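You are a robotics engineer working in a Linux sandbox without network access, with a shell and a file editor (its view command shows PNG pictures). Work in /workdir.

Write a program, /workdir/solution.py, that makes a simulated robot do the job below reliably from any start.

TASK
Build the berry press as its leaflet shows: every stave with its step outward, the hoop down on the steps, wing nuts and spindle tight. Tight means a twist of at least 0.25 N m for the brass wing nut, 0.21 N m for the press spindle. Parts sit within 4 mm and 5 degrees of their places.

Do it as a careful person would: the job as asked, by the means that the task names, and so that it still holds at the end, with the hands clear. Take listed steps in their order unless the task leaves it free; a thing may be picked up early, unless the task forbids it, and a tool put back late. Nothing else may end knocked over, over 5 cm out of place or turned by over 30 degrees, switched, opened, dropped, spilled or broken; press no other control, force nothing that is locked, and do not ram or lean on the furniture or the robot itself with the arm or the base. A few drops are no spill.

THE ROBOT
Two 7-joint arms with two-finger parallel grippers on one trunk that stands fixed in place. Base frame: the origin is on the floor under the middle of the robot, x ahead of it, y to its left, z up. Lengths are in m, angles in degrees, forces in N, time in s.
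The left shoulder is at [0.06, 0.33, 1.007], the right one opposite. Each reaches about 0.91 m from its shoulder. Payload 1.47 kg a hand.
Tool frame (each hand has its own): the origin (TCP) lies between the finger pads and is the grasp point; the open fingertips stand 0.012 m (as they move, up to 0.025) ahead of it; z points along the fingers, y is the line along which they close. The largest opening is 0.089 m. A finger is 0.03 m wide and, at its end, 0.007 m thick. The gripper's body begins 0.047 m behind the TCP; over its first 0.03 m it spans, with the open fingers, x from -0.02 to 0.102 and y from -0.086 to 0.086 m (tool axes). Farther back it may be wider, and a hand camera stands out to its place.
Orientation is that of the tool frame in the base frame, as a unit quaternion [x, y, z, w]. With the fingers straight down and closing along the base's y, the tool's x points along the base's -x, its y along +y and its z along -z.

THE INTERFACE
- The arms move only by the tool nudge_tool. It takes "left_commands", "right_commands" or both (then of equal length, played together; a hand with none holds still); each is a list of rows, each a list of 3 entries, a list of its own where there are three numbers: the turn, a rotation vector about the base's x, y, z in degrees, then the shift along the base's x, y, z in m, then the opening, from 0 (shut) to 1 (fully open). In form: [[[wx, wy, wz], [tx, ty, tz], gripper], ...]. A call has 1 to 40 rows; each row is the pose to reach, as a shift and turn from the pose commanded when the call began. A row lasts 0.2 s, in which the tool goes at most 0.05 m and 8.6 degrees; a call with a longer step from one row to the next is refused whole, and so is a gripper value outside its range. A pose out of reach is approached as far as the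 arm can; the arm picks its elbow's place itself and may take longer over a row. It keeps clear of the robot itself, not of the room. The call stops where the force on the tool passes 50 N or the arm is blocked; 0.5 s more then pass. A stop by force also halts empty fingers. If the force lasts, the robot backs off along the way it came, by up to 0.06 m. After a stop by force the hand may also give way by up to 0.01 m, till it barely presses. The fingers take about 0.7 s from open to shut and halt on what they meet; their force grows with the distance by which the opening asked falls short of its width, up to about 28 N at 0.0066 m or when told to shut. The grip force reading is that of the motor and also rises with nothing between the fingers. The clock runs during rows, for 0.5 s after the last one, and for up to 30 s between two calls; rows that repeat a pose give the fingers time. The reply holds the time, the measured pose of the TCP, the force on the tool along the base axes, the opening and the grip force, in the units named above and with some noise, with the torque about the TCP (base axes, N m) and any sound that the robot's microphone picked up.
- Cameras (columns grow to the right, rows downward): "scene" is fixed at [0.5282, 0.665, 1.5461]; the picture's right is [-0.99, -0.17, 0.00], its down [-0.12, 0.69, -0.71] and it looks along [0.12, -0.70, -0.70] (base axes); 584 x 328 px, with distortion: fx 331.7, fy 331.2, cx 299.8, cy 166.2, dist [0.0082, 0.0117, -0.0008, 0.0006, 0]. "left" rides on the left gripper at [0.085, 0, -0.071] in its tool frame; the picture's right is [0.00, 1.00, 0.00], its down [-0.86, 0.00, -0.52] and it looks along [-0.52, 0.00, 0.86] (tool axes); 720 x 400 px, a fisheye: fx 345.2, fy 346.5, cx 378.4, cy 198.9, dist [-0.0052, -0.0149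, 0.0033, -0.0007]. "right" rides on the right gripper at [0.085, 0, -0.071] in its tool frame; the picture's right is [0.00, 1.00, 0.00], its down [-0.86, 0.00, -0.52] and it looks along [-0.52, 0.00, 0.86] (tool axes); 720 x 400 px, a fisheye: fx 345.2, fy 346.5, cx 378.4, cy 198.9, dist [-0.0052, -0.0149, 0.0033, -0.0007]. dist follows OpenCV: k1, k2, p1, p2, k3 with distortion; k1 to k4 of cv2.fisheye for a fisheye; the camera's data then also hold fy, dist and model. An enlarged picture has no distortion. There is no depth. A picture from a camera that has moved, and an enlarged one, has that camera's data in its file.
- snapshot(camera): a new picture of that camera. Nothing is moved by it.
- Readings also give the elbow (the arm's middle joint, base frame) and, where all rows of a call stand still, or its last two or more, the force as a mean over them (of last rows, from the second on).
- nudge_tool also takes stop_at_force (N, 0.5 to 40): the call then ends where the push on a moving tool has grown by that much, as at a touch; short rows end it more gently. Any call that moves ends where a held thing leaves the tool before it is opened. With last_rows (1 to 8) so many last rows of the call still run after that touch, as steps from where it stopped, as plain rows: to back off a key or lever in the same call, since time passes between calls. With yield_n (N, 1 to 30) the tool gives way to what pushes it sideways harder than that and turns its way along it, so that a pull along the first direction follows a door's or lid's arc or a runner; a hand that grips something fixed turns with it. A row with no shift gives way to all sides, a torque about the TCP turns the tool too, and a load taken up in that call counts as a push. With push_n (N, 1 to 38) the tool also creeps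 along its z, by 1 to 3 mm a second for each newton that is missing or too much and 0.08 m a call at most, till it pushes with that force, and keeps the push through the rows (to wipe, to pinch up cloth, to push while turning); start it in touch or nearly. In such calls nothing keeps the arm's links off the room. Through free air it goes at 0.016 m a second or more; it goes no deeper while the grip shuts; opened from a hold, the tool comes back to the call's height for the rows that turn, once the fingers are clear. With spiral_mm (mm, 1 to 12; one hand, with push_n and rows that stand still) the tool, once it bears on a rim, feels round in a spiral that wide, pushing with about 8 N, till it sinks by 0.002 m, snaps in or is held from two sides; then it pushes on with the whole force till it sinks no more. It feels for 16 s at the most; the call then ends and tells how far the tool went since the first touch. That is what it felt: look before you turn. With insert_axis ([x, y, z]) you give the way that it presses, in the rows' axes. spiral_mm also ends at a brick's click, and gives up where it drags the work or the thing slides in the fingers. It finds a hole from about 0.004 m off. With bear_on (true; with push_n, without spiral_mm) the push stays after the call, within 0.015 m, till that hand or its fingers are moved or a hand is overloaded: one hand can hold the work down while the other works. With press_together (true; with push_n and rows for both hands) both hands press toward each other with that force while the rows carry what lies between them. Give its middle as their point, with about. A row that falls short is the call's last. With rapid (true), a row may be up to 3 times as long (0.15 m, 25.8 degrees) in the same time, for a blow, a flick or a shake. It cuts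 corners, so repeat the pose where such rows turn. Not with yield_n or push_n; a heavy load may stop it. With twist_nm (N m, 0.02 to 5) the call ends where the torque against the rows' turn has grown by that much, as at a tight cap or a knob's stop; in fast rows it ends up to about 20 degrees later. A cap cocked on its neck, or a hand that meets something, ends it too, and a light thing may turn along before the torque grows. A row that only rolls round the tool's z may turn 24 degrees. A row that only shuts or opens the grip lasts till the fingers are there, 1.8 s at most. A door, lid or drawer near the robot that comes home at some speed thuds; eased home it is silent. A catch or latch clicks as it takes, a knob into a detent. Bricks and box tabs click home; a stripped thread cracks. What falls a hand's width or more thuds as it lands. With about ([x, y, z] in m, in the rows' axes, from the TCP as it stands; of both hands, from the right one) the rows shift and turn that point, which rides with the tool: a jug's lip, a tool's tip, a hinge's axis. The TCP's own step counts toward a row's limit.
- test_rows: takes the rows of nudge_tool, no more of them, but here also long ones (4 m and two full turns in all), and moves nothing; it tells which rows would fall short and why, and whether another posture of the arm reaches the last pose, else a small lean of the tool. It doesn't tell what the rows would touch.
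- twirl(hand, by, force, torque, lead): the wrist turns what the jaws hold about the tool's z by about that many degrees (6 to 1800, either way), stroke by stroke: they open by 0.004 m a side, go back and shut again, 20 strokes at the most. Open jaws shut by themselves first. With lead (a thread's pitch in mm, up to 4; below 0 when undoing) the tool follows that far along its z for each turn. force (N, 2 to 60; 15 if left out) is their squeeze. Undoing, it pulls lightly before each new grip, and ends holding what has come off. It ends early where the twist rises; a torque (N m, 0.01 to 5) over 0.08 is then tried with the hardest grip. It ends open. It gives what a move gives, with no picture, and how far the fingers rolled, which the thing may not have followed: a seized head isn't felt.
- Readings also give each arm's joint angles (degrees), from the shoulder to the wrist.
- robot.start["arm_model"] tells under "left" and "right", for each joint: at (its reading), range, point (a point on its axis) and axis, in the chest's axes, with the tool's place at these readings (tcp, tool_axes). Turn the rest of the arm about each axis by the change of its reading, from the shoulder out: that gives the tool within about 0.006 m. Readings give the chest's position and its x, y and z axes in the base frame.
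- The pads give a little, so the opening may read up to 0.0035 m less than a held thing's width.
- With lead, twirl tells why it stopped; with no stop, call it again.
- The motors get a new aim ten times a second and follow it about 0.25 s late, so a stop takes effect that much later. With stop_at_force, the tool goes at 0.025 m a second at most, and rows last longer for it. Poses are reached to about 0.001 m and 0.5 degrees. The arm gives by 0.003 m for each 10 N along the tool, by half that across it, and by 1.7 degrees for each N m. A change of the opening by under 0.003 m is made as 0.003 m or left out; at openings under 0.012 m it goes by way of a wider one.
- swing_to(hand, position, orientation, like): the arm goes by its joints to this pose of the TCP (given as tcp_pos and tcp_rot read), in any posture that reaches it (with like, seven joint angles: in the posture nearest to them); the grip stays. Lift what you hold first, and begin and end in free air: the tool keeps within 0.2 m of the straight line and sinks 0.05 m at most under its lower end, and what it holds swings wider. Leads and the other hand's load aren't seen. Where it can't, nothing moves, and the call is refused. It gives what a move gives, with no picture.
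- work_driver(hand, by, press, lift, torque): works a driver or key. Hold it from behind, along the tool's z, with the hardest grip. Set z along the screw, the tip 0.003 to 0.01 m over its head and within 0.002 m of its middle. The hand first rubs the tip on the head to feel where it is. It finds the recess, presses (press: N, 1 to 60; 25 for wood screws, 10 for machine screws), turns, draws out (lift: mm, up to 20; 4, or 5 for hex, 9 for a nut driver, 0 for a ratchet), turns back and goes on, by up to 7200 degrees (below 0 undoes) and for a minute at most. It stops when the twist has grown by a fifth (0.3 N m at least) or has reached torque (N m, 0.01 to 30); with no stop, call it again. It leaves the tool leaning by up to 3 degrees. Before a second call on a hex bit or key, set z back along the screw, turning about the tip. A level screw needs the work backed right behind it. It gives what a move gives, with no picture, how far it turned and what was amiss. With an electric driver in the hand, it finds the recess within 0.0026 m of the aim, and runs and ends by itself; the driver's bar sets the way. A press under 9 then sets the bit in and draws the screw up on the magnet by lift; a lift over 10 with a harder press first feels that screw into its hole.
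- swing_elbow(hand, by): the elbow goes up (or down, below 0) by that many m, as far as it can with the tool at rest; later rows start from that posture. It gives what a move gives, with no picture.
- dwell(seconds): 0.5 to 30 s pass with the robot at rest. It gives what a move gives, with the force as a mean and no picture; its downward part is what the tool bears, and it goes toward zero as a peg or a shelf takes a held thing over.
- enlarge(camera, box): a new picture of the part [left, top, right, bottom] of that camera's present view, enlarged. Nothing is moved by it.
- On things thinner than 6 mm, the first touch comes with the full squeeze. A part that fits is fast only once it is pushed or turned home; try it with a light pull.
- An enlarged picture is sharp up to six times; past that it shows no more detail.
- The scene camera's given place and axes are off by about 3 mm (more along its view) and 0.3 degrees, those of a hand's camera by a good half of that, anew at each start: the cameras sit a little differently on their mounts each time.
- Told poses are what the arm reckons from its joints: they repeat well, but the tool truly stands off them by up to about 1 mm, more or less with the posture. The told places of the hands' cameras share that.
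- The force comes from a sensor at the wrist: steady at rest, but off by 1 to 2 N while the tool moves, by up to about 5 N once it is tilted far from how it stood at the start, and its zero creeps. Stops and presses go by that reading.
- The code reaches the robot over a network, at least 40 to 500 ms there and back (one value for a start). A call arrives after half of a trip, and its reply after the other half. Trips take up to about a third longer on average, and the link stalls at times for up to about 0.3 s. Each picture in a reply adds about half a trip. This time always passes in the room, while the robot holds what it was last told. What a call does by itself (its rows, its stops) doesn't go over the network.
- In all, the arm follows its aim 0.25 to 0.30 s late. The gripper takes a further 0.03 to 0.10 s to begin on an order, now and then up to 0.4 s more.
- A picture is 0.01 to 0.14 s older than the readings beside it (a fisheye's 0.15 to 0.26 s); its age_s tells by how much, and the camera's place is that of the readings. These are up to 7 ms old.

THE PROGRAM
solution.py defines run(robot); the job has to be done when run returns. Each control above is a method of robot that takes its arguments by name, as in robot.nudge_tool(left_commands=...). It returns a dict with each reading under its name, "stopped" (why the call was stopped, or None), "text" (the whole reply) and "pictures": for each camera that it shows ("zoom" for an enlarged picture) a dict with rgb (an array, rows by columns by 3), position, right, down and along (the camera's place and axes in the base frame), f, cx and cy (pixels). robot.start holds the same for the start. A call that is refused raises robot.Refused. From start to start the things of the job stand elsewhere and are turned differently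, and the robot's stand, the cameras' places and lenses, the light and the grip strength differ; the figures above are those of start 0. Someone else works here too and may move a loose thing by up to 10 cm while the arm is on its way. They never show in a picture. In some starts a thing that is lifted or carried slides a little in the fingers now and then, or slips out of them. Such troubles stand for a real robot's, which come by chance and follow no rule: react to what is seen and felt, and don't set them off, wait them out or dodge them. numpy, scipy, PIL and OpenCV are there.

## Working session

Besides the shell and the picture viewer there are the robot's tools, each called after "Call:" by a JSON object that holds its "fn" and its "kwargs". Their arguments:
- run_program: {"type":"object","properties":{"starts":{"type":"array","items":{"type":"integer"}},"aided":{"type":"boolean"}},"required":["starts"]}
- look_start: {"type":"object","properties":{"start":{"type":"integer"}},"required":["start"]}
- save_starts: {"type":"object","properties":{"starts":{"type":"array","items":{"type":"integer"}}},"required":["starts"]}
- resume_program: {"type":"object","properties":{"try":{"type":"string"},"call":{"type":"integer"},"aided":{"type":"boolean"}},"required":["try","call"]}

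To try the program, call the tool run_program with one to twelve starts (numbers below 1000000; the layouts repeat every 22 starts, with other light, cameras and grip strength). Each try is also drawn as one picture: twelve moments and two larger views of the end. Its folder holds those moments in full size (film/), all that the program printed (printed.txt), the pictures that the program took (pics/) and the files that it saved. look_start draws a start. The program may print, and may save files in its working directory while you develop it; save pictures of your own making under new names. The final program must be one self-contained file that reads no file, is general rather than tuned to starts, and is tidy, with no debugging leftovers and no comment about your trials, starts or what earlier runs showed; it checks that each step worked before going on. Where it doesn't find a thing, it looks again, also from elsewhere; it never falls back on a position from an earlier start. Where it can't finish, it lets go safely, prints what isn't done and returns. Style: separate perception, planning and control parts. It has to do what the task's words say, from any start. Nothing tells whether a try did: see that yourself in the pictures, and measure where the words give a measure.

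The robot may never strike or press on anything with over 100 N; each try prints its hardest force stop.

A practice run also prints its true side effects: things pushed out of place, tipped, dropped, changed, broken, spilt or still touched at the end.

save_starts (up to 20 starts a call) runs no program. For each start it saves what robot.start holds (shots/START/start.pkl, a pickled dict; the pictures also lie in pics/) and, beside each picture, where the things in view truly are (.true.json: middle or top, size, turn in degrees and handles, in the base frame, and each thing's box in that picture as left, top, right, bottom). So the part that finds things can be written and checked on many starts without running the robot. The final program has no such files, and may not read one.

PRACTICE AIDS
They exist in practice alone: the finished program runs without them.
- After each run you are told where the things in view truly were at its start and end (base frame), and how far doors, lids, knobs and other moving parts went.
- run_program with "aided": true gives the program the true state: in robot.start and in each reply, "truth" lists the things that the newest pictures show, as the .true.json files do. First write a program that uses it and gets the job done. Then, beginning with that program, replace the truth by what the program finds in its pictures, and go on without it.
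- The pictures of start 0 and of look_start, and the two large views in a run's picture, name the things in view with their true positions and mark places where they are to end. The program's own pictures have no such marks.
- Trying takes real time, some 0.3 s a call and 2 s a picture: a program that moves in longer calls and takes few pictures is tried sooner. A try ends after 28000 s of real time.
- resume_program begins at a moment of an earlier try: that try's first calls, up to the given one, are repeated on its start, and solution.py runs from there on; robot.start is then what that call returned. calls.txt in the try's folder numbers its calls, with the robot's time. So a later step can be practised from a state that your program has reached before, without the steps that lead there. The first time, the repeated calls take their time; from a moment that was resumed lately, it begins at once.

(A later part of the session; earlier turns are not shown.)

```bash
cd /workdir && sed -n 1,351p src/60_job.py
```

```text
# ======================================================================================================================
# The job
# ======================================================================================================================

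class Impasse(Exception):
    """The job cannot be finished."""


class Bench:
    """The two hands, and what is known of the things on the table.

    `built` has each fitted part's pose in the pan's frame; `seats` are those that are still to be filled.
    """

    SURVEY = {"left": [(0.69, 0.36), (0.54, 0.27), (0.69, 0.15), (0.54, 0.05)],
              "right": [(0.54, -0.44), (0.69, -0.36), (0.54, -0.22), (0.69, -0.12)]}
    SECOND_SURVEY = {"left": [(0.6, 0.48), (0.75, 0.27), (0.46, 0.16), (0.62, 0.02)],
                     "right": [(0.62, -0.55), (0.75, -0.42), (0.46, -0.32), (0.75, -0.24), (0.6, -0.08)]}

    def __init__(self, robot):
        readings = dict(robot.start)
        self.hands = [Hand(robot, side, readings) for side in ("left", "right")]
        self.arms = [hand.arm for hand in self.hands]
        self.things, self.built, self.seats, self.ground = [], {}, leaflet_seats(), None

    def loose(self, kind=None):
        return [thing for thing in self.things if thing not in self.built and kind in (None, thing.kind)]

    @property
    def pan(self):
        return self.loose(PAN)[0]

    def relief(self, *without):
        """The heights of all things but the given ones, and of the hands that hold any of them."""
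        busy = [hand.gripper for hand in self.hands if hand.load and hand.load not in without]
        return Relief(self.ground, [thing for thing in self.things if thing not in without] + busy)

    @staticmethod
    def rest_pose(hand):
        """Tool pose out of the other hand's way, with the camera turned toward the middle of the table."""
        return displaced(tool_pose([0.5, 0.42 * hand.arm.sign, 1.06], 0, 25), -X * 30 * hand.arm.sign, 0)

    @staticmethod
    def overhead(hand, x, y):
        """Tool pose that has the camera high over a spot, or as near to that as the arm gets."""
        pose = tool_pose(Z * 0, 0, 31 + 60 * max(0, 0.69 - x))
        return hand.arm.within_reach(shift([x, y, 1.16] - apply(pose, CAMERA[:3, 3])) @ pose)

    def travel(self, hand, end, again=False):
        """Takes a hand over everything to a pose, or to as near above it as is clear; an arm that has flipped over is set right first."""
        relief, points = self.relief(hand.load), hand.points
        ends = [lifted(end, max(0, relief.rise(apply(end, points), margin))) for margin in (5, 2, 1)]
        end = hand.arm.within_reach(next(filter(hand.arm.reaches, ends), ends[0]))
        if apart(hand.pose, end) < 2 * MM and norm(rotation_between(hand.pose, end)) < 1.5 and not hand.tangled:
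            return
        planner = RoutePlanner(relief, hand.arm, points)
        route = None if hand.tangled else planner.best(hand.pose, end, hand.reading("joint angles")[6])
        if route is None:
            hand.move(*planner.way_up(hand.pose), step=0.005, stop_at_force=15)
            hand.untangle()
            route = planner.best(hand.pose, end, hand.reading("joint angles")[6])
        if route is None:
            raise Setback("there is no clear way for the hand")
        roomy, tight = planner.split(route)
        if hand.move(*roomy) or apart(hand.pose, roomy[-1]) > 0.012:
            if again or not hand.tangled:
                raise Setback("the hand was held up on its way")
            self.travel(hand, end, True)
        elif tight and hand.move(*tight, step=0.005, stop_at_force=7):
            hand.move(roomy[-1], step=0.01)

    def use(self, arm):
        """Gets the other hand out of the way; returns the hand of the arm."""
        for hand in self.hands:
            if hand.arm is not arm and not hand.load:
                self.travel(hand, self.rest_pose(hand))
        return self.hands[self.arms.index(arm)]

    def views_over(self, hand, spots):
        views = []
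        hand.width = FULL_OPENING
        for spot in spots:
            if self.ground:
                self.travel(hand, self.overhead(hand, *spot))
            else:
                hand.move(self.overhead(hand, *spot))
            views.append(hand.look())
        return views

    def survey(self, spots):
        return [view for hand in self.hands if not hand.load for view in self.views_over(self.use(hand.arm), spots[hand.side])]

    def take_stock(self):
        """Calibrates the cameras and finds all parts of the kit."""
        waiting = list(self.hands)
        for hand in self.hands * 2:
            with contextlib.suppress(Setback):
                if hand in waiting:
                    hand.swing(hand.arm.posture(self.overhead(hand, *self.SURVEY[hand.side][0])).joints)
                    waiting.remove(hand)
        views = []
        for hand in self.hands:
            own = self.views_over(hand, self.SURVEY[hand.side])
            hand.move(self.rest_pose(hand))
            hand.mount = camera_mount(own)
            for view in own:
                view.pose = view.told @ hand.mount
            views += own
        self.things = find_kit(views)
        if missing_from(self.things):
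            for hand in self.hands:
                views += self.views_over(hand, self.SECOND_SURVEY[hand.side])
                hand.move(self.rest_pose(hand))
            self.things = find_kit(views)
        if missing_from(self.things):
            raise Impasse("not found: " + ", ".join(kind.name for kind in missing_from(self.things)))
        self.ground = Ground(views, self.things)

    def views_around(self, place):
        hand = min((hand for hand in self.hands if not hand.load), key=lambda hand: norm(place - hand.arm.shoulder))
        spots = [(max(place[0] + dx, 0.46), place[1] + dy * hand.arm.sign) for dx, dy in ((-0.1, -0.06), (0.02, 0.07))]
        return self.views_over(self.use(hand.arm), spots)

    def locate(self, part, places, enough=0.47):
        """Finds a part again: around some places and then, unless what shows there is like it enough, all over the table."""
        places = np.array(places[:1] if norm((places[-1] - places[0])[:2]) < 0.06 else places)
        views = [view for place in places for view in self.views_around(place)]
        if part.kind is self.seats[0].kind and norm((places[-1] - self.pan.middle)[:2]) < 0.16:
            self.seek_in_seat(part, self.seats[0], views[-2:])
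        track(Search(views, places.min(0) - 0.27, places.max(0) + 0.27, self.ground), self.loose(), self.things, part)
        for spots, least in ((self.SURVEY, enough), (self.SECOND_SURVEY, LEAST_LIKENESS)):
            if part.likeness < least:
                views += self.survey(spots)
                track(Search(views, *WORK_AREA, self.ground), self.loose(), self.things, part)
        self.follow_pan()
        if part.likeness < LEAST_LIKENESS:
            raise Impasse(f"the {part.kind.name} is not to be found")

    def seek_in_seat(self, part, seat, views):
        """Takes a part that was lost over the press to have dropped into its seat, if the views show it there."""
        self.register(views[0])
        dropped, others = part.at(self.pan.pose @ seat.pose), [thing for thing in self.things if thing is not part]
        fit_seated(dropped, dropped.pose, seat.entry, views, others)
        if likeness(dropped, views, others) > LEAST_LIKENESS + 0.1:
            part.pose = dropped.pose

    def follow_pan(self):
        self.pan.pose = levelled(self.pan.pose)
        for part, place in self.built.items():
            part.pose = self.pan.pose @ place

    def register(self, view):
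        """Corrects the pose of the press to what a view shows; returns their agreement. A level view tells no distance."""
        before, level = lifted(self.pan.pose, TABLE - self.pan.pose[2, 3]), view.pose[2, 2] > -0.3
        slack = (2, 0.03, 0.5, 0.05, 0.05, 0.05) if level else (4, 4, 0.5, 0.05, 0.05, 0.7)
        pan, others = self.pan.at(before), [thing for thing in self.things if thing is not self.pan]
        score = fit_pose(pan, [view], others, 4 * MM, slack, frame(pan.middle, pan.middle - view.eye, Z))
        if score > LEAST_AGREEMENT:
            self.pan.pose = pan.pose
        nudged = [displaced(before, Z * yaw, [x, y, 0]) for x, y, yaw in box(*[np.linspace(-0.012, 0.012, 5)] * 2, (-5, 0, 5))]
        if score < 0.7 and not level and best_fit(pan, nudged, [view], others, slack) > max(score + 0.12, 0.72):
            self.pan.pose = pan.pose
        self.follow_pan()
        return score

    def watch(self, hand):
        """Views of the press from the hand that works at it and, from the side, from the other one."""
        view, other = hand.look(), self.hands[hand is self.hands[0]]
        self.register(view)
        side = other.look(np.vstack([apply(self.pan.pose, PAN.shape.corners), hand.pose[:3, 3]]))
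        side.fingers.append(hand.gripper)
        return [view, side] if align(side, self.pan, self.things) > LEAST_AGREEMENT else [view]

    def measure(self, hand, views):
        """Finds how the load sits in a hand; returns whether that is much as it was thought to be."""
        part, before = hand.load, hand.load.pose
        fit_held(part, hand.pose, hand.opening, views, self.things, inverse(hand.grasp.tool))
        if part.kind is STAVE and len(views) > 1:
            tell_ends(part, views, self.things, 12)
        hand.hold = inverse(hand.pose) @ part.pose
        return norm(apply(part.pose - before, part.shape.corners), axis=1).max() < 5 * MM


class Handler:
    """Takes parts up, puts them down, and recovers from setbacks."""

    ATTEMPTS = 18
    EASY = 6

    def __init__(self, bench):
        self.bench = bench
        self.part = self.origin = None
        self.shunned = []

    def persist(self, step, *arguments):
        """Repeats a step till it reports success; after a setback, the part in question is put down and found again."""
        setback = None
        for attempt in range(self.ATTEMPTS):
            try:
                if setback and self.part:
                    self.recover(setback, thorough=attempt % 3 == 2)
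                setback = None
                if step(*arguments):
                    self.shunned.clear()
                    return
            except Setback as error:
                setback = error
                print(f"Setback: {setback}.")
        raise Impasse(setback or "a step did not come off")

    def recover(self, setback, thorough):
        for hand in self.bench.hands:
            if hand.load is self.part:
                self.put_aside(hand)
        places = setback.places or [self.part.middle]
        if self.origin is not None:
            self.part.pose, self.origin = self.origin, None
        self.bench.locate(self.part, places, 0.75 if thorough else SURE)

    def plan(self, part, ends, entry, arms=None):
        planner = GraspPlanner(self.bench.relief(part), arms or self.bench.arms, part.kind, entry, part.kind.firm_grips)
        return planner.best([part.pose], ends, self.shunned)

    def choose(self, parts, ends, entry):
        """The first of some parts that has an easy transfer, else the one with the least hard, and that transfer."""
        best = parts[0], None
        for part in parts:
            transfer = self.plan(part, ends, entry)
            if transfer and transfer.cost < self.EASY:
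                return part, transfer
            if transfer and (best[1] is None or transfer.cost < best[1].cost - 1):
                best = part, transfer
        return best

    def close_in(self, hand, part, pose, opening=0.0):
        """Takes an open hand to a pose near a part, and makes sure of how that lies: from two sides unless it is upright."""
        hand.width, views = max(0.06, opening), []
        sideways = unit(pose[:3, 1] * [1, 1, 0])
        aside = shift(sideways * np.copysign(0.07, sideways @ hand.arm.inward(pose)) + Z * 0.03) @ pose
        for stop in [pose] if is_upright(part.pose) else [aside, pose]:
            self.bench.travel(hand, stop)
            if hand.tangled:
                self.bench.travel(hand, stop)
            views.append(hand.look(apply(part.pose, part.shape.corners)))
        if refit(part, views, self.bench.things) < LEAST_AGREEMENT + 0.12 * (part.kind is NUT):
            raise Setback(f"the {part.kind.name} is not where it was")

    def sight(self, hand, part, transfer):
        """Takes a close look at a part that is to be grasped; returns the tool pose for that."""
        grasp, planned = transfer.grasp, transfer.start @ transfer.grasp.tool
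        self.shunned.append(planned)
        self.close_in(hand, part, planned @ transfer.approach, grasp.opening)
        change, pads = part.pose @ inverse(self.origin), apply(planned, Z * 0.015)
        tool = (shift(apply(change, pads)) @ turn(Z * (heading((change @ planned)[:3, 1]) - heading(planned[:3, 1])))
                @ shift(-pads) @ planned)
        if apart(tool, planned) > 3 * MM or norm(rotation_between(self.origin, part.pose)) > 4:
            room = self.bench.relief(part).clearance(apply(tool, hand_points(grasp.width, grasp.opening)))
            tipped = angle_between(change[:3, 2], Z) > 15 and is_upright(self.origin)
            if tipped or not (room and hand.arm.reaches(tool) and is_sound(part.shape, inverse(tool) @ part.pose, grasp.width)):
                self.part = None
                raise Setback(f"the {part.kind.name} needs another grasp")
        part.pose = change @ transfer.start
        return tool

    def grasp(self, part, transfer):
        """Closes a hand on a part; returns that hand. A part that rolls up between the fingers is let settle there first."""
        self.part, self.origin = part, part.pose
        hand, grasp = self.bench.use(transfer.arm), transfer.grasp
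        tool = self.sight(hand, part, transfer)
        hand.width = grasp.opening
        before = tool @ transfer.approach
        hand.move_over(before)
        hand.move(before, tool, step=0.005, stop_at_force=7)
        if apart(hand.pose, tool) > 3.5 * MM or not -4.5 * MM < hand.grip(0) - grasp.width < 2.8 * MM:
            hand.grip(min(grasp.opening, hand.opening + 5 * MM))
            hand.release(grasp.opening, transfer.approach)
            raise Setback(f"the fingers did not get round the {part.kind.name}")
        self.shunned.pop()
        hand.load, hand.grasp = part, grasp
        hand.hold = shift(apply(inverse(hand.pose), tool[:3, 3]) * [1, 0, 1]) @ inverse(tool) @ part.pose
        return hand

    def take(self, part, transfer):
        """Lifts a part; one that sticks or slides toward the fingertips is set back."""
        hand = self.grasp(part, transfer)
        start, opening = hand.aim, hand.opening
        if hand.move(lifted(start, 0.04), step=0.01) or hand.opening < opening - 3 * MM:
            hand.feel(start, 4)
            hand.release(transfer.grasp.opening, transfer.approach)
            raise Setback(f"the {part.kind.name} did not come along")
        return hand

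    def let_go(self, hand, retreat):
        """Lets go of a load; of the spindle widely where there is room, lest its bar come down on the fingers."""
        self.origin, wide = None, 0.07
        roomy = (hand.load and hand.load.kind is SPINDLE
                 and self.bench.relief(hand.load).clearance(apply(hand.pose, hand_points(wide, wide))))
        hand.release(wide if roomy else hand.grasp.opening, retreat)

    def put_down(self, hand, end, retreat):
        self.bench.travel(hand, lifted(end, HOVER) @ inverse(hand.hold))
        if not self.bench.measure(hand, [hand.look()]):
            self.bench.travel(hand, lifted(end, HOVER) @ inverse(hand.hold))
        tool = end @ inverse(hand.hold)
        hand.feel(tool, 4, beyond=0.012)
        self.let_go(hand, retreat)

    def put_aside(self, hand):
        """Leaves the load of a hand on a free spot of the table: steadily, else as it is held, else with the fingers down."""
        self.part, kind = hand.load, hand.load.kind
        relief = self.bench.relief(hand.load)
        planner, grasp = GraspPlanner(relief, [hand.arm], kind, HOVER), hand.grasp._replace(tool=inverse(hand.hold))
        rests = [*steady_rests(kind), kind.resting(self.part.pose), kind.resting(tool_pose(Z * 0) @ hand.hold)]
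        for drop, rest, margin in itertools.product((0, 0.008, 0.025), rests, (12, 5)):
            poses = sum(resting_places(self.part, rest, relief, hand.arm, 8, margin), [])
            end = planner.best_end(hand.arm, grasp, [lifted(pose, drop) @ twin for pose in poses for twin in kind.twins])
            if end is not None:
                return self.put_down(hand, end, shift(-Z * GraspPlanner.VIEWING))
        raise Impasse(f"there is no room to put the {kind.name} down")

    def ferry(self, part, ends, entry):
        """Moves a part that cannot go straight to its place to where it is easier to take, or else one that crowds it."""
        bench, moved = self.bench, part
        transfer = plan_ferry(bench.relief(part), bench.arms, part, ends, entry, self.shunned)
        for other in bench.loose():
            if not transfer and other is not part and other.kind in SMALL_PARTS and gap_between(other, part) < 0.025:
                moved, transfer = other, plan_removal(bench.relief(other), bench.arms, other, part)
        if transfer:
            self.put_down(self.take(moved, transfer), transfer.end, transfer.retreat)
        else:
            self.push(part)
        bench.locate(self.part, [self.part.middle])

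    def push(self, part):
        """Pushes a part that cannot be grasped where it lies into the open."""
        self.part, self.origin = part, part.pose
        plan = plan_push(self.bench.relief(part), self.bench.arms, part, self.shunned)
        if plan is None:
            raise Setback(f"there is no way to take the {part.kind.name}")
        arm, start, end = plan
        hand = self.bench.use(arm)
        self.close_in(hand, part, lifted(start, 0.045))
        self.origin = None
        self.shunned.append(shift(part.middle))
        hand.grip(0)
        if hand.feel(start, 5) < 4 * MM:
            hand.move(lifted(end, (hand.aim - start)[2, 3]), step=0.005, stop_at_force=5, yield_n=4)
        hand.move(lifted(hand.aim, 0.035), step=0.01)
        part.pose = shift((end - start)[:3, 3]) @ part.pose
```

```bash
cd /workdir && sed -n 352,540p src/60_job.py
```

```text
class Assembly:
    """Goes through the steps of the leaflet."""

    def __init__(self, robot):
        self.bench = Bench(robot)
        self.handler = Handler(self.bench)
        self.seats = self.bench.seats
        self.pulls = 0

    def build(self):
        self.bench.take_stock()
        for step in (self.lift_beam, self.draw_pan_near, self.lay_beam_aside):
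            self.handler.persist(step)
        self.seats[:12] = [seat for half in (self.seats[:6], self.seats[6:12]) for seat in sorted(half, key=self.nearness)]
        while self.seats:
            self.handler.persist(self.install, self.seats[0])
            if self.seats[0].kind in THREADS:
                self.handler.persist(self.tighten, self.seats[0], self.handler.part)
            self.seats.pop(0)

    def withdraw(self):
        """Puts down what is still held and takes both hands clear."""
        for hand in self.bench.hands * 2 if self.bench.ground else ():
            with contextlib.suppress(Setback, Impasse):
                if hand.load:
                    self.handler.put_aside(hand)
            with contextlib.suppress(Setback):
                self.bench.travel(hand, self.bench.rest_pose(hand))

    def lift_beam(self):
        """Holds the beam out of the pan's way."""
        beam = self.bench.loose(BEAM)[0]
        for arm in self.bench.arms:
            transfer = self.handler.plan(beam, [beam.pose], 0.06, [arm])
            if transfer:
                hand = self.handler.take(beam, transfer)
                self.bench.travel(hand, tool_pose([0.68, 0.31 * arm.sign, 0.92], 0 if abs(heading(hand.pose[:3, 0])) < 150 else 180))
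                break
        return True

    def draw_pan_near(self):
        """Gives the pan a pull toward where the hands reach all of it; returns True once none is needed."""
        bench, pan = self.bench, self.bench.pan
        hand = next(hand for hand in bench.hands[::-1] if not hand.load)
        relief = bench.relief(pan, *(other.load for other in bench.hands))
        pull = DragPlanner(relief, bench.arms, pan, bench.loose(STAVE)).best(hand.arm)
        if pull is None or self.pulls == 3:
            return True
        transfer, way = pull
        self.handler.grasp(pan, transfer)
        self.pulls += 1
        with contextlib.suppress(Setback):
            hand.drag([pose @ inverse(hand.hold) for pose in way[1:]])
        hand.grasp = hand.grasp._replace(opening=hand.grasp.width + 6 * MM)
        self.handler.let_go(hand, transfer.retreat)
        bench.locate(pan, [pan.middle])
        return False

    def lay_beam_aside(self):
        for hand in self.bench.hands:
            if hand.load:
                self.handler.put_aside(self.bench.use(hand.arm))
                self.bench.locate(self.handler.part, [self.handler.part.middle])
        return True

    def nearness(self, seat):
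        """Within a step of the leaflet the far seats come first, while there is room to lean the hand."""
        return -min(norm((self.bench.pan.pose @ seat.pose)[:2, 3] - arm.shoulder[:2]) for arm in self.bench.arms)

    def candidates(self, seat):
        """The loose parts for a seat, the fittest first: each hand serves the seats on its own side."""
        pan, (left, right) = self.bench.pan, self.bench.arms

        def leftness(point):
            return norm(point - right.shoulder) - norm(point - left.shoulder)

        def unfitness(part):
            distance = norm((part.middle - pan.pose[:3, 3])[:2])
            return distance > 0.1, (part.middle[1] > pan.pose[1, 3]) != (match.middle[1] > pan.pose[1, 3]), part.pose[2, 2] < 0.9, distance

        parts = sorted(self.bench.loose(seat.kind), key=lambda part: leftness(part.middle))
        places = [leftness((pan.pose @ other.pose)[:3, 3]) for other in self.seats if other.kind is seat.kind]
        match = parts[sum(place < places[0] for place in places)]
        return sorted(parts, key=unfitness)

    def install(self, seat):
        """Brings a part to its seat, or a stage nearer; returns whether it now sits there."""
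        bench, handler = self.bench, self.handler
        place, parts = bench.pan.pose @ seat.pose, self.candidates(seat)
        if any(self.accept(seat, part) for part in parts):
            return True
        if seat.kind is HOOP and apart(parts[0].pose, place) < 0.02:
            return self.inspect(self.press_down(parts[0]), seat, parts[0])
        twins = [turn(Z * angle) for angle in range(0, 360, 20)] if seat.kind in THREADS else seat.kind.twins
        ends, entry = [lifted(place, seat.gap) @ twin for twin in twins], seat.entry - seat.gap + HOVER
        strayed = norm((parts[0].middle - bench.pan.pose[:3, 3])[:2]) < 0.1
        part, transfer = handler.choose(parts[:1 if strayed else 4], ends, entry)
        if transfer is None:
            handler.ferry(part, ends, entry)
            return False
        hand = handler.take(part, transfer)
        handler.shunned.append(transfer.end @ transfer.grasp.tool)
        end = frame(transfer.end[:3, 3], (handler.shunned[-1] @ hand.hold)[:3, 1], Z) if seat.kind in THREADS else transfer.end
        self.insert(hand, seat, inverse(bench.pan.pose) @ end, entry)
        handler.let_go(hand, transfer.retreat)
        return self.inspect(hand, seat, part)

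    def insert(self, hand, seat, place, entry):
        """Lowers the load of a hand from the height `entry` to a place in the pan's frame."""
        bench = self.bench
        for _ in range(4):
            bench.travel(hand, lifted(bench.pan.pose @ place, entry) @ inverse(hand.hold))
            if not bench.measure(hand, bench.watch(hand)):
                continue
            tool, beyond = bench.pan.pose @ place @ inverse(hand.hold), 5 * MM * (seat.gap < 0.01)
            if bench.relief(hand.load).rise(apply(tool, hand.gripper.shape.skin), 0) > 3 * MM:
                break
            if hand.feel(tool, 5, beyond) < 3.5 * MM:
                return
            if hand.work_in(tool[2, 3], beyond):
                bench.measure(hand, bench.watch(hand))
                if abs(hand.load.pose[2, 2]) > 0.97 and norm((hand.load.pose - bench.pan.pose @ place)[:2, 3]) < 8 * MM:
                    return
            hand.move(lifted(hand.pose, entry - (hand.pose - tool)[2, 3]), step=0.008)
        raise Setback(f"{seat.name} did not go in")

    def inspect(self, hand, seat, part):
        """Looks how a part that was let go over its seat has settled; returns True if it sits there."""
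        bench, views = self.bench, self.bench.watch(hand)
        if (fit_seated(part, bench.pan.pose @ seat.pose, seat.gap + 0.008, views, bench.things) < LEAST_AGREEMENT
                or not self.accept(seat, part)):
            raise Setback(f"{seat.name} is not seen in its place")
        return True

    def accept(self, seat, part):
        """Counts a part as built in if it sits in its seat, or on its thread. The beam then serves as a landmark with the pan."""
        bench = self.bench
        if not sits(part, bench.pan.pose @ seat.pose, seat.gap + 3 * MM if seat.kind in THREADS else 0):
            return False
        self.handler.part, bench.built[part] = part, inverse(bench.pan.pose) @ part.pose
        if seat.kind is BEAM:
            bench.things.remove(part)
            bench.pan.shape = bench.pan.shape.joined(part.shape, seat.pose[:3, 3])
        return True

    def press_down(self, hoop):
        """Presses with shut fingers on the high side of a hoop that has stuck on the staves; returns the hand."""
        self.handler.part = hoop
        rim = max(apply(hoop.pose, circle(0.0775, 0.016)), key=lambda point: point[2])
        poses = [frame(rim + Z * fingertip(0), sign * (rim - hoop.middle), -Z) for sign in (1, -1)]
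        arm, tool = easiest(self.bench.arms, poses)
        hand = self.bench.use(arm)
        hand.grip(0)
        self.bench.travel(hand, lifted(tool, HOVER))
        hand.feel(tool, 15, beyond=0.03)
        hand.move(lifted(hand.aim, 0.06), step=0.02)
        hand.grip(0.06)
        return hand

    def tighten(self, seat, part):
        """Screws a part down from above; returns whether it ended tight on its seat."""
        bench, thread = self.bench, THREADS[seat.kind]
        width, span = seat.kind.grips[0].width, np.ptp(part.shape.corners[:, 0])
        stance = tool_pose(Z * (3.5 * MM + fingertip(width)))
        arm, tool = easiest(bench.arms, [levelled(part.pose) @ twin @ stance for twin in seat.kind.twins])
        hand = bench.use(arm)
        hand.width = span + 10 * MM
        bench.travel(hand, arm.leaned_into_reach(lifted(tool, 0.05), 0.05))
        self.inspect(hand, seat, part)
        place = bench.pan.pose @ seat.pose
        tool = min((levelled(part.pose) @ twin @ stance for twin in seat.kind.twins), key=lambda pose: norm(pose - hand.pose))
        hand.move(lifted(tool, 0.024))
        if hand.feel(tool, 7) > 3.5 * MM:
            raise Setback(f"the fingers did not get round {seat.name}")
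        tight = hand.screw(thread, (place @ stance)[2, 3])
        hand.move(lifted(hand.aim, 0.024), arm.leaned_into_reach(lifted(hand.aim, 0.05), 0.05), step=0.02)
        return self.inspect(hand, seat, part) and tight and sits(part, bench.pan.pose @ seat.pose)


def run(robot):
    assembly = Assembly(robot)
    try:
        assembly.build()
        print("The berry press is built.")
    except (Setback, Impasse) as reason:
        print(f"Stopped, because {reason}. Not done: {', '.join(seat.name for seat in assembly.seats)}.")
    finally:
        assembly.withdraw()
```

```bash
cd /workdir && cat src/42_planner.py
```

```text
class Relief:
    """The heights of everything on the table, grown by a series of margins (in millimetres)."""

    PATCH = Patch((0.3, -0.75), (1.1, 0.65), MM)
    MARGINS = (0, 1, 2, 3, 5, 8, 12, 20)

    def __init__(self, ground, things):
        self.ground = ground
        heights = cv2.resize(ground.heights.astype(np.float32), self.PATCH.size[::-1], interpolation=cv2.INTER_NEAREST)
        for thing in things:
            points = apply(thing.pose, thing.shape.skin)
            np.maximum.at(heights, self.PATCH.cells(points), points[:, 2].astype(np.float32))
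        self.levels = {0: heights}
        for less, margin in zip(self.MARGINS, self.MARGINS[1:]):
            heights = cv2.dilate(heights, disc(margin - less))
            self.levels[margin] = heights + 0.5 * MM + (margin - 0.5) * MM * ramp(heights - TABLE, 0.012, 0.06)

    def rise(self, points, margin):
        """How far the points have to rise to be clear by the margin."""
        return (self.levels[margin][self.PATCH.cells(points)] - points[:, 2]).max()

    def clearance(self, points):
        """The widest margin by which the points are clear; 0 if they are not."""
        cells, heights = np.ravel_multi_index(self.PATCH.cells(points), self.PATCH.size), points[:, 2]
        for margin in self.MARGINS[:0:-1]:
            within = self.levels[margin].take(cells) > heights
            if not within.any():
                return margin
            cells, heights = cells[within], heights[within]
        return 0


@functools.cache
def hand_points(width, opening):
    """Points on the gripper, in the tool frame, as it goes between two openings."""
    return np.vstack([gripper_shape(round(opening / MM)).skin, gripper_shape(round(width / MM)).points])


def load_points(shape, hold):
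    """Points on a held part, in the tool frame, with room for it to slide in the fingers."""
    points = apply(hold, shape.skin[::3])
    return np.vstack([points, points - 12 * MM * hold[:3, 2]])


def forearm_points(posture):
    """Points under the wrist and the forearm."""
    return np.vstack([circle(0.045, -0.05, 8) + point for point in np.linspace(posture.wrist, posture.elbow, 6)[:4]])


def is_sound(shape, hold, width):
    """Whether both pads, and nothing else of the hand, meet a part at an opening."""
    points = apply(hold, shape.skin)
    x, y, z = points.T
    y = y[(np.abs(x) < 12.5 * MM) & (z < fingertip(width) - 2.8 * MM) & (np.abs(y) < width / 2 + 2 * MM)]
    return len(y) > 0 and np.ptp(y) > width - 0.7 * MM and not gripper_shape(round(width / MM) + 3).contains(points)


HOVER = 25 * MM
Grasp = collections.namedtuple("Grasp", "tool width opening")
Transfer = collections.namedtuple("Transfer", "cost arm grasp start end approach retreat")


class GraspPlanner:
    """Chooses the arm and the grasp with which a part gets from where it is to one of the poses where it should be."""

    DEPTHS = ((9, 0), (14, 0.3), (5, 0.8), (2, 3))
    OFFSETS = ((0, 0), (-5, 0.6), (5, 0.6), (-9, 1.6), (9, 1.6))
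    GAPS = ((14, 0), (7, 1.2))
    STEEPEST_PICK, STEEPEST_PUT = 65, 100
    FIRM_BANK, FRAIL_BANK = 26.7, 51.5
    LEAST_CROWDING = 0.3
    VIEWING = 0.06

    def __init__(self, relief, arms, kind, entry, grips=None):
        """`entry` is the height from which the part is lowered."""
        self.relief, self.arms, self.kind, self.entry = relief, arms, kind, entry
        self.grips = grips or kind.grips
        choices = itertools.product(self.DEPTHS, self.OFFSETS, self.GAPS)
        self.variants = sorted((sum(cost for _, cost in choice), *(size * MM for size, _ in choice)) for choice in choices)

    def best(self, starts, ends, shunned=()):
        """The cheapest transfer, or None. Tool poses near the `shunned` ones cost extra."""
        best = Transfer(np.inf, *[None] * 6)
        starts = [start @ twin for start in starts for twin in self.kind.twins]
        for grip in self.grips:
            if grip.cost + 3 * self.LEAST_CROWDING < best.cost:
                best = self._improved(best, self._approaches(grip, starts, ends), grip.width, shunned)
        return best if best.arm else None

    def _improved(self, best, approaches, width, shunned):
        for cost, arm, basis, picks, puts in sorted(approaches, key=lambda a: a[3][0][0] + a[4][0][0]):
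            for extra, depth, offset, gap in self.variants:
                spare = best.cost - cost - extra
                if picks[0][0] + puts[0][0] + 2 * self.LEAST_CROWDING >= spare:
                    break
                grasp = Grasp(basis @ shift([offset, 0, depth - fingertip(width)]), width, width + gap)
                pick_cost, pick = self._roomiest(grasp, picks, spare - puts[0][0], shunned)
                put_cost, put = self._roomiest(grasp, puts, spare - pick_cost, shunned) if pick is not None else (0, None)
                approach = None if put is None else self._way_out(arm, grasp, pick, self.VIEWING)
                retreat = None if approach is None else self._way_out(arm, grasp, put, self.entry)
                if retreat is not None:
                    best = Transfer(cost + extra + pick_cost + put_cost, arm, grasp, pick, put, approach, retreat)
        return best

    def best_end(self, arm, grasp, ends):
        """The best of the poses in which to leave a part that is already held, or None."""
        tilts = [(angle_between(pose[:3, :3] @ grasp.tool[:3, 2], -Z), pose) for pose in ends]
        options = [(tilt, pose) for tilt, pose in tilts if tilt < self.STEEPEST_PUT]
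        return self._roomiest(grasp, self._stances(arm, grasp.tool, options, self.entry), np.inf, ())[1]

    def _approaches(self, grip, starts, ends):
        point, line, width, cost = grip
        bank = self.FIRM_BANK if any(grip is firm for firm in self.kind.firm_grips) else self.FRAIL_BANK
        for sign, angle in itertools.product((1, -1), np.arange(0, 360, 7.5)):
            basis = frame(point, sign * line, apply(turn(line * angle), -Y if abs(line[2]) > 0.9 else -Z))
            upper = [[(angle_between(pose[:3, :3] @ basis[:3, 2], -Z), pose) for pose in poses
                      if -pose[2, :3] @ basis[:3, 2] > np.cos(np.radians(tilt)) and abs(pose[2, :3] @ line) < np.sin(np.radians(bank))]
                     for poses, tilt in ((starts, self.STEEPEST_PICK), (ends, self.STEEPEST_PUT))]
            usual = basis @ shift(Z * (self.DEPTHS[0][0] * MM - fingertip(width)))
            for arm in self.arms if all(upper) else ():
                picks = self._stances(arm, usual, upper[0], self.VIEWING)
                puts = picks and self._stances(arm, usual, upper[1], self.entry)
                if puts:
                    yield cost, arm, basis, picks, puts

    def _stances(self, arm, hold, options, rise):
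        """Those of the part's poses at which the arm can hold it this way, with their costs, the cheapest first."""
        stances = []
        for tilt, pose in options:
            tool = pose @ hold
            low = arm.posture(tool)
            high = low and arm.posture(lifted(tool, rise), low.joints[6])
            if high and self.relief.rise(forearm_points(low), 20) < 0:
                stances.append(((tilt / 40) ** 2 + 0.5 * max(low.strain, high.strain), pose))
        return sorted(stances, key=lambda stance: stance[0])

    def _roomiest(self, grasp, stances, limit, shunned):
        best = None
        for cost, pose in stances:
            if cost + self.LEAST_CROWDING >= limit:
                break
            tool = pose @ grasp.tool
            room = self.relief.clearance(apply(tool, hand_points(grasp.width, grasp.opening)))
            cost += 6 / room + sum(apart(tool, other) < 0.03 and norm(tool - other) < 0.3 for other in shunned) if room else np.inf
            if cost < limit:
                limit, best = cost, pose
        return limit, best

    def _way_out(self, arm, grasp, pose, rise):
        """The shift, in the tool frame, by which the open hand gets clear of the part; None if the grasp is not sound."""
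        tool = pose @ grasp.tool
        if not (arm.posture(tool) and arm.posture(lifted(tool, rise)) and is_sound(self.kind.shape, inverse(grasp.tool), grasp.width)):
            return None
        own = hand_points(grasp.width, grasp.opening)
        for direction in (tool[2, :3], -Z):
            steps = [tool @ shift(direction * length) for length in np.linspace(0, self.VIEWING, 5)]
            if arm.posture(steps[-1]) and not any(self._touches(step, grasp.opening, pose)
                                                  or self.relief.rise(apply(step, own), 1) > 0 for step in steps):
                points = np.vstack([hand_points(grasp.width, grasp.width), load_points(self.kind.shape, inverse(grasp.tool))])
                free = self.kind is PAN or RoutePlanner(self.relief, arm, points).can_leave(lifted(tool, rise))
                return shift(direction * self.VIEWING) if free else None
        return None

    def _touches(self, tool, opening, pose):
        return gripper_shape(round(opening / MM)).contains(apply(inverse(tool) @ pose, self.kind.shape.skin))


def sweep(start, end, laps):
    """Poses from one tool pose to another that swing and roll the tool separately; `laps` adds full rolls."""
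    def parts(pose):
        swing = unit(np.cross(-Z, pose[:3, 2])) * angle_between(-Z, pose[:3, 2])
        return np.array([*pose[:3, 3], *swing, heading((turn(-swing) @ pose)[:3, 0])])

    first, change = parts(start), parts(end) - parts(start)
    change[6] = wrapped(change[6]) + 360 * laps
    count = int(max(norm(change[:3]) / 0.04, norm(change[3:]) / 7)) + 1
    blends = first + np.linspace(0, 1, count + 1)[1:, None] * change
    return [shift(blend[:3]) @ turn(blend[3:6]) @ tool_pose(Z * 0, blend[6]) for blend in blends]


class RoutePlanner:
    """Finds a way for a hand: up, across over everything, and down."""

    MARGINS = ((20, 12), (12, 5), (8, 2))

    def __init__(self, relief, arm, points):
        """`points` lie on the hand and on what it holds, in the tool frame."""
        self.relief, self.arm, self.points = relief, arm, points

    def best(self, start, end, roll):
        """Poses that lead from one tool pose, with the last joint at `roll`, to another; None if there is no way."""
        goal = self.arm.posture(end)
        if goal is None:
            return None
        rooms = [self.relief.clearance(apply(pose, self.points)) for pose in (start, end)]
        for (margin, tightest), inward, rise in itertools.product(self.MARGINS, (0, 0.05, 0.12), np.arange(0, 0.33, 0.015)):
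            height = max(start[2, 3], end[2, 3]) + rise
            up, down = self._climb(start, height, inward), self._climb(end, height, inward)[::-1]
            for across in sorted((sweep(up[-1], down[0], laps) for laps in (-1, 0, 1)), key=len)[:2]:
                legs = ([up[-1], *across], margin), (up, min(tightest, rooms[0])), (down, min(tightest, rooms[1]))
                if all(self._clear(*leg) for leg in legs) and abs(self._final_roll(up[1:] + across + down, roll) - goal.joints[6]) < 45:
                    return up[1:] + across + down[1:]
        return None

    def split(self, route):
        """A route divided into the part that is well clear of everything, and the tight end of it."""
        tail = [route[-1]]
        for count in range(len(route) - 1, 0, -1):
            for pose in interpolate(route[count], route[count - 1], 0.005):
                if self.relief.rise(apply(tail[-1], self.points), 12) <= 0:
                    return [*route[:count], tail[-1]], [*route[count:]] * (len(tail) > 1)
                tail.append(pose)
        return route[:1], route[1:]

    def way_up(self, pose):
        return self._climb(pose, pose[2, 3] + max(0, self.relief.rise(apply(pose, self.points), 12)) + 0.03, 0)

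    def can_leave(self, pose):
        return self._clear(self.way_up(pose), min(3, self.relief.clearance(apply(pose, self.points))))

    def _climb(self, pose, height, inward):
        """The corners of a way up that leans toward the shoulder where the arm would get too short."""
        corners, depth = [pose], pose[2, 3] - apply(pose, self.points)[:, 2].min()
        for level in np.linspace(pose[2, 3], height, int((height - pose[2, 3]) / 0.02) + 2)[1:]:
            lower, straight = pose, lifted(pose, level - pose[2, 3])
            pose = self.arm.leaned_into_reach(straight, depth)
            if not np.allclose(pose, straight):
                corners.append(lower)
        return [*corners, pose, shift(self.arm.inward(pose) * inward) @ pose]

    def _clear(self, poses, margin):
        steps = (pose for pair in zip(poses, poses[1:]) for pose in interpolate(*pair, 0.022, 8))
        return not margin or all(self.relief.rise(apply(pose, self.points), margin) <= 0 for pose in steps)

    def _final_roll(self, poses, roll):
        for pose in poses:
            posture = self.arm.posture(pose, roll)
            if posture is None or self.relief.rise(forearm_points(posture), 12) > 0:
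                return np.inf
            roll = posture.joints[6]
        return roll


class DragPlanner:
    """Plans how the pan, too heavy to lift, is slid to where the hands reach all of it from above.

    Drawn by a point off its middle, it swings in behind that point like a trailer.
    """

    FOOT_RADIUS = 0.1
    OUTLINE = np.vstack([circle(0.1), box((-0.126, 0.126), (-0.014, 0.014), [0])])

    def __init__(self, relief, arms, pan, staves):
        self.relief, self.arms, self.pan, self.staves = relief, arms, pan, staves

    def slid(self, pinch, pulls):
        """The poses of the pan after each of the straight pulls on a point of it."""
        lever = self.pan.pose[:3, :3] @ (pinch * [1, 1, 0])
        skew = np.radians(wrapped(heading(lever) - heading(pulls.T)))
        decay = np.exp(-norm(pulls, axis=1) * norm(lever) / (lever @ lever + self.FOOT_RADIUS ** 2))
        swings = turns(Z, np.degrees(2 * np.arctan(np.tan(skew / 2) * decay) - skew))
        poses = np.tile(self.pan.pose, (len(pulls), 1, 1))
        poses[:, :3, :3] = swings @ self.pan.pose[:3, :3]
        poses[:, :3, 3] += lever + pulls - swings @ lever
        return poses

    def awkwardness(self, poses):
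        """For each pose of the pan, how far it is from easy reach and how much its rods crowd the staves in the racks."""
        def placed(points):
            return points @ poses[:, :3, :3].transpose(0, 2, 1) + poses[:, None, :3, 3]

        def reach(points, arms):
            return np.min([norm((points - arm.shoulder)[..., :2], axis=2) for arm in arms], 0).max(1)

        rods, pockets = placed(RODS), placed(circle(POCKET_RADIUS, 0, 12))
        beyond = [reach(rods, self.arms[1:]) - 0.65, 4 * (reach(rods, self.arms) - 0.67), reach(pockets, self.arms) - 0.66]
        gaps = [norm(apply(inverse(stave.pose), rods)[..., :2] / [0.055, 0.09], axis=2) for stave in self.staves]
        inland = self.relief.ground.inland[Ground.PATCH.cells(placed(self.OUTLINE))].min(1)
        return ((np.maximum(beyond, 0) ** 2).sum(0) / 0.03 ** 2 + sum(ramp(gap, 1.1, 0.7).sum(1) for gap in gaps)
                + 200 * ramp(inland, 0.012, 0))

    def best(self, arm):
        """A grasp and the poses through which it takes the pan; None where no pull is worth it."""
        pulls = box(np.arange(-0.26, 0.1, 0.008), np.arange(-0.16, 0.161, 0.01), [0])
        pulls = pulls[norm(pulls, axis=1) > 0.02]
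        skin = PAN.shape.skin[(PAN.shape.skin[:, 2] < 0.008) & (norm(PAN.shape.skin, axis=1) > 0.085)] + 4 * MM * Z
        limit, best = self.awkwardness(self.pan.pose[None])[0] - 1.5, None
        options = [(self.awkwardness(self.slid(grip.point, pulls)) + 2 * norm(pulls, axis=1), grip) for grip in PAN.grips]
        for costs, grip in sorted(options, key=lambda option: option[0].min()):
            for k in np.argsort(costs)[:(costs < limit).sum()]:
                way = self.slid(grip.point, np.linspace(0, pulls[k], int(norm(pulls[k]) / 0.008) + 2))
                if self.relief.rise(apply(way[-1], skin), 8) < 0 and all(self.relief.rise(apply(pose, skin), 2) < 0 for pose in way[:2:-1]):
                    transfer = GraspPlanner(self.relief, [arm], PAN, GraspPlanner.VIEWING, grips=[grip]).best([way[0]], [way[-1]])
                    if transfer and costs[k] + 0.2 * transfer.cost < limit:
                        limit, best = costs[k] + 0.2 * transfer.cost, (transfer, way)
                    break
        return best


def steady_rests(kind):
    """The ways in which a part can safely be left on the table, the handiest first. From a slant, it tips toward upright."""
    pitches = {NUT: (0, 25, 90, 128), BEAM: (0, 40, 90, 130, 180), PLATE: (0, 45, 60, 140)}.get(kind)
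    if pitches:
        return [kind.resting(turn(X * pitch)) for pitch in pitches]
    return {TUBE: kind.rests[::-1], SPINDLE: kind.rests[1:2]}.get(kind, kind.rests)


def unhandiness(relief, arm, spot):
    """How far a spot on the table is from an arm's easy reach, how crowded, and how near to the edge."""
    crowding = max(0, relief.rise(circle(0.03) + spot, 20)) + max(0, relief.rise(circle(0.06, 0.04) + spot, 20))
    return max(0.58, norm((spot - arm.shoulder)[:2])) + 2 * crowding + 2 * max(0, 0.1 - relief.ground.from_edge(spot))


def resting_places(part, rest, relief, arm, count, margin=12):
    """For each of some free spots, the nearest and handiest first, the poses in which a part can be left there."""
    spots = [spot for spot in Patch((0.5, -0.55), (0.88, 0.4), 0.02).points(TABLE).reshape(-1, 3) if relief.ground.from_edge(spot) > 0.035]
    skin, places = part.shape.skin[::5], {}
    for spot in sorted(spots, key=lambda spot: unhandiness(relief, arm, spot) + 0.4 * norm(spot - part.middle)):
        if len(places) < count and all(norm(spot - other) > 3 * margin * MM for other in places):
            poses = [shift(spot - TABLE * Z) @ turn(Z * yaw) @ rest for yaw in range(0, 360, 20 if margin > 8 else 10)]
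            poses = [pose for pose in poses if relief.ground.from_edge(apply(pose, part.shape.corners)) > 0
                     and relief.rise(apply(pose, skin), margin) < 2 * MM]
            if poses:
                places[tuple(spot)] = poses
    return list(places.values())


def lies_head_away(pose):
    """Whether a part lies with its top away from the robot, so that it is hard to stand up."""
    return abs(pose[2, 2]) < 0.3 < pose[0, 2]


def plan_ferry(relief, arms, part, ends, entry, shunned):
    """A transfer to a free spot from which a part can go on to one of the ends, else just to a handier one; or None."""
    kind, fallback = part.kind, None
    arm = min(arms, key=lambda arm: norm(part.middle + ends[0][:3, 3] - 2 * arm.shoulder))
    for rest in steady_rests(kind):
        for poses in resting_places(part, rest, relief, arm, 5):
            poses = [pose for pose in poses if not lies_head_away(pose) and norm(apply(pose - part.pose, kind.shape.middle)) > 0.03]
            first = GraspPlanner(relief, arms, kind, HOVER).best([part.pose], poses, shunned)
            if first and GraspPlanner(relief, arms, kind, entry, kind.firm_grips).best([first.end], ends):
                return first
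            fallback = fallback or first
        if fallback:
            break
    return fallback


def gap_between(first, second):
    return first.shape.distance(apply(inverse(first.pose) @ second.pose, second.shape.skin[::10])).min()


def plan_removal(relief, arms, part, neighbour):
    """A transfer that takes a part well away from its neighbour; or None."""
    arm = min(arms, key=lambda arm: norm(part.middle - arm.shoulder))
    poses = sum(resting_places(part, steady_rests(part.kind)[0], relief, arm, 14), [])
    return GraspPlanner(relief, arms, part.kind, HOVER).best(
        [part.pose], [pose for pose in poses if gap_between(part.at(pose), neighbour) > 0.045])


def plan_stroke(relief, arm, part, push, attitude):
    """The tool poses between which shut fingers in an attitude give a part a push; None if they have no room for that."""
    own, corners, ahead = hand_points(MM, MM), apply(part.pose, part.shape.corners), unit(push)
    tool = shift(part.middle) @ attitude @ shift(-Z * fingertip(0))
    tool = lifted(tool, TABLE - apply(tool, own)[:, 2].min())
    points, top = apply(tool, own), corners[:, 2].max()
    behind = ahead * ((corners @ ahead).min() - (points[points[:, 2] < top] @ ahead).max())
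    steps, rise = np.linspace(behind - 8 * MM * ahead, behind + push, 20), 0
    for step in steps:
        rise = max(rise, relief.rise(points + step, 3) + MM)
        if TABLE + rise > top - 7 * MM:
            return None
    start, end = (shift(step + Z * rise) @ tool for step in steps[[0, -1]])
    return (start, end) if all(arm.posture(lifted(pose, height)) for pose in (start, end) for height in (0.045, 0)) else None


def plan_push(relief, arms, part, shunned):
    """An arm and the tool poses between which it pushes a part to a handier spot, away from the shunned poses; or None."""
    def drawback(arm, push):
        return (unhandiness(relief, arm, foot + push) + 20 * max(0, relief.rise(skin + push, 12))
                + 0.2 * sum(ramp(norm((foot + push - pose[:3, 3])[:2]), 0.06, 0.02) for pose in shunned))

    skin, foot = apply(part.pose, part.shape.skin), np.array([*part.middle[:2], TABLE])
    touching = max(0, relief.rise(skin, 1)) + MM
    pushes = [bearing(angle) * length for angle in range(0, 360, 15) for length in (0.03, 0.06, 0.1, 0.15)]
    pushes = [(drawback(arm, push), arm, push) for push in pushes if relief.ground.from_edge(skin + push) >= 0.02
              and all(relief.rise(skin + step, 1) <= touching for step in np.linspace(0, 1.2 * push, 20)) for arm in arms]
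    leans = [Z * 0, *(bearing(angle) * lean for angle in range(0, 360, 45) for lean in (12, 24, 36, 48))]
    stances = [(norm(lean) / 600 + cost, lean, yaw) for lean in leans for yaw, cost in ((90, 0), (-90, 0), (0, 0.03), (180, 0.03))]
    for (_, arm, push), (_, lean, yaw) in sorted(itertools.product(pushes, stances), key=lambda pair: pair[0][0] + pair[1][0]):
        stroke = plan_stroke(relief, arm, part, push, turn(lean) @ tool_pose(Z * 0, heading(push) + yaw))
        if stroke:
            return arm, *stroke
    return None
```

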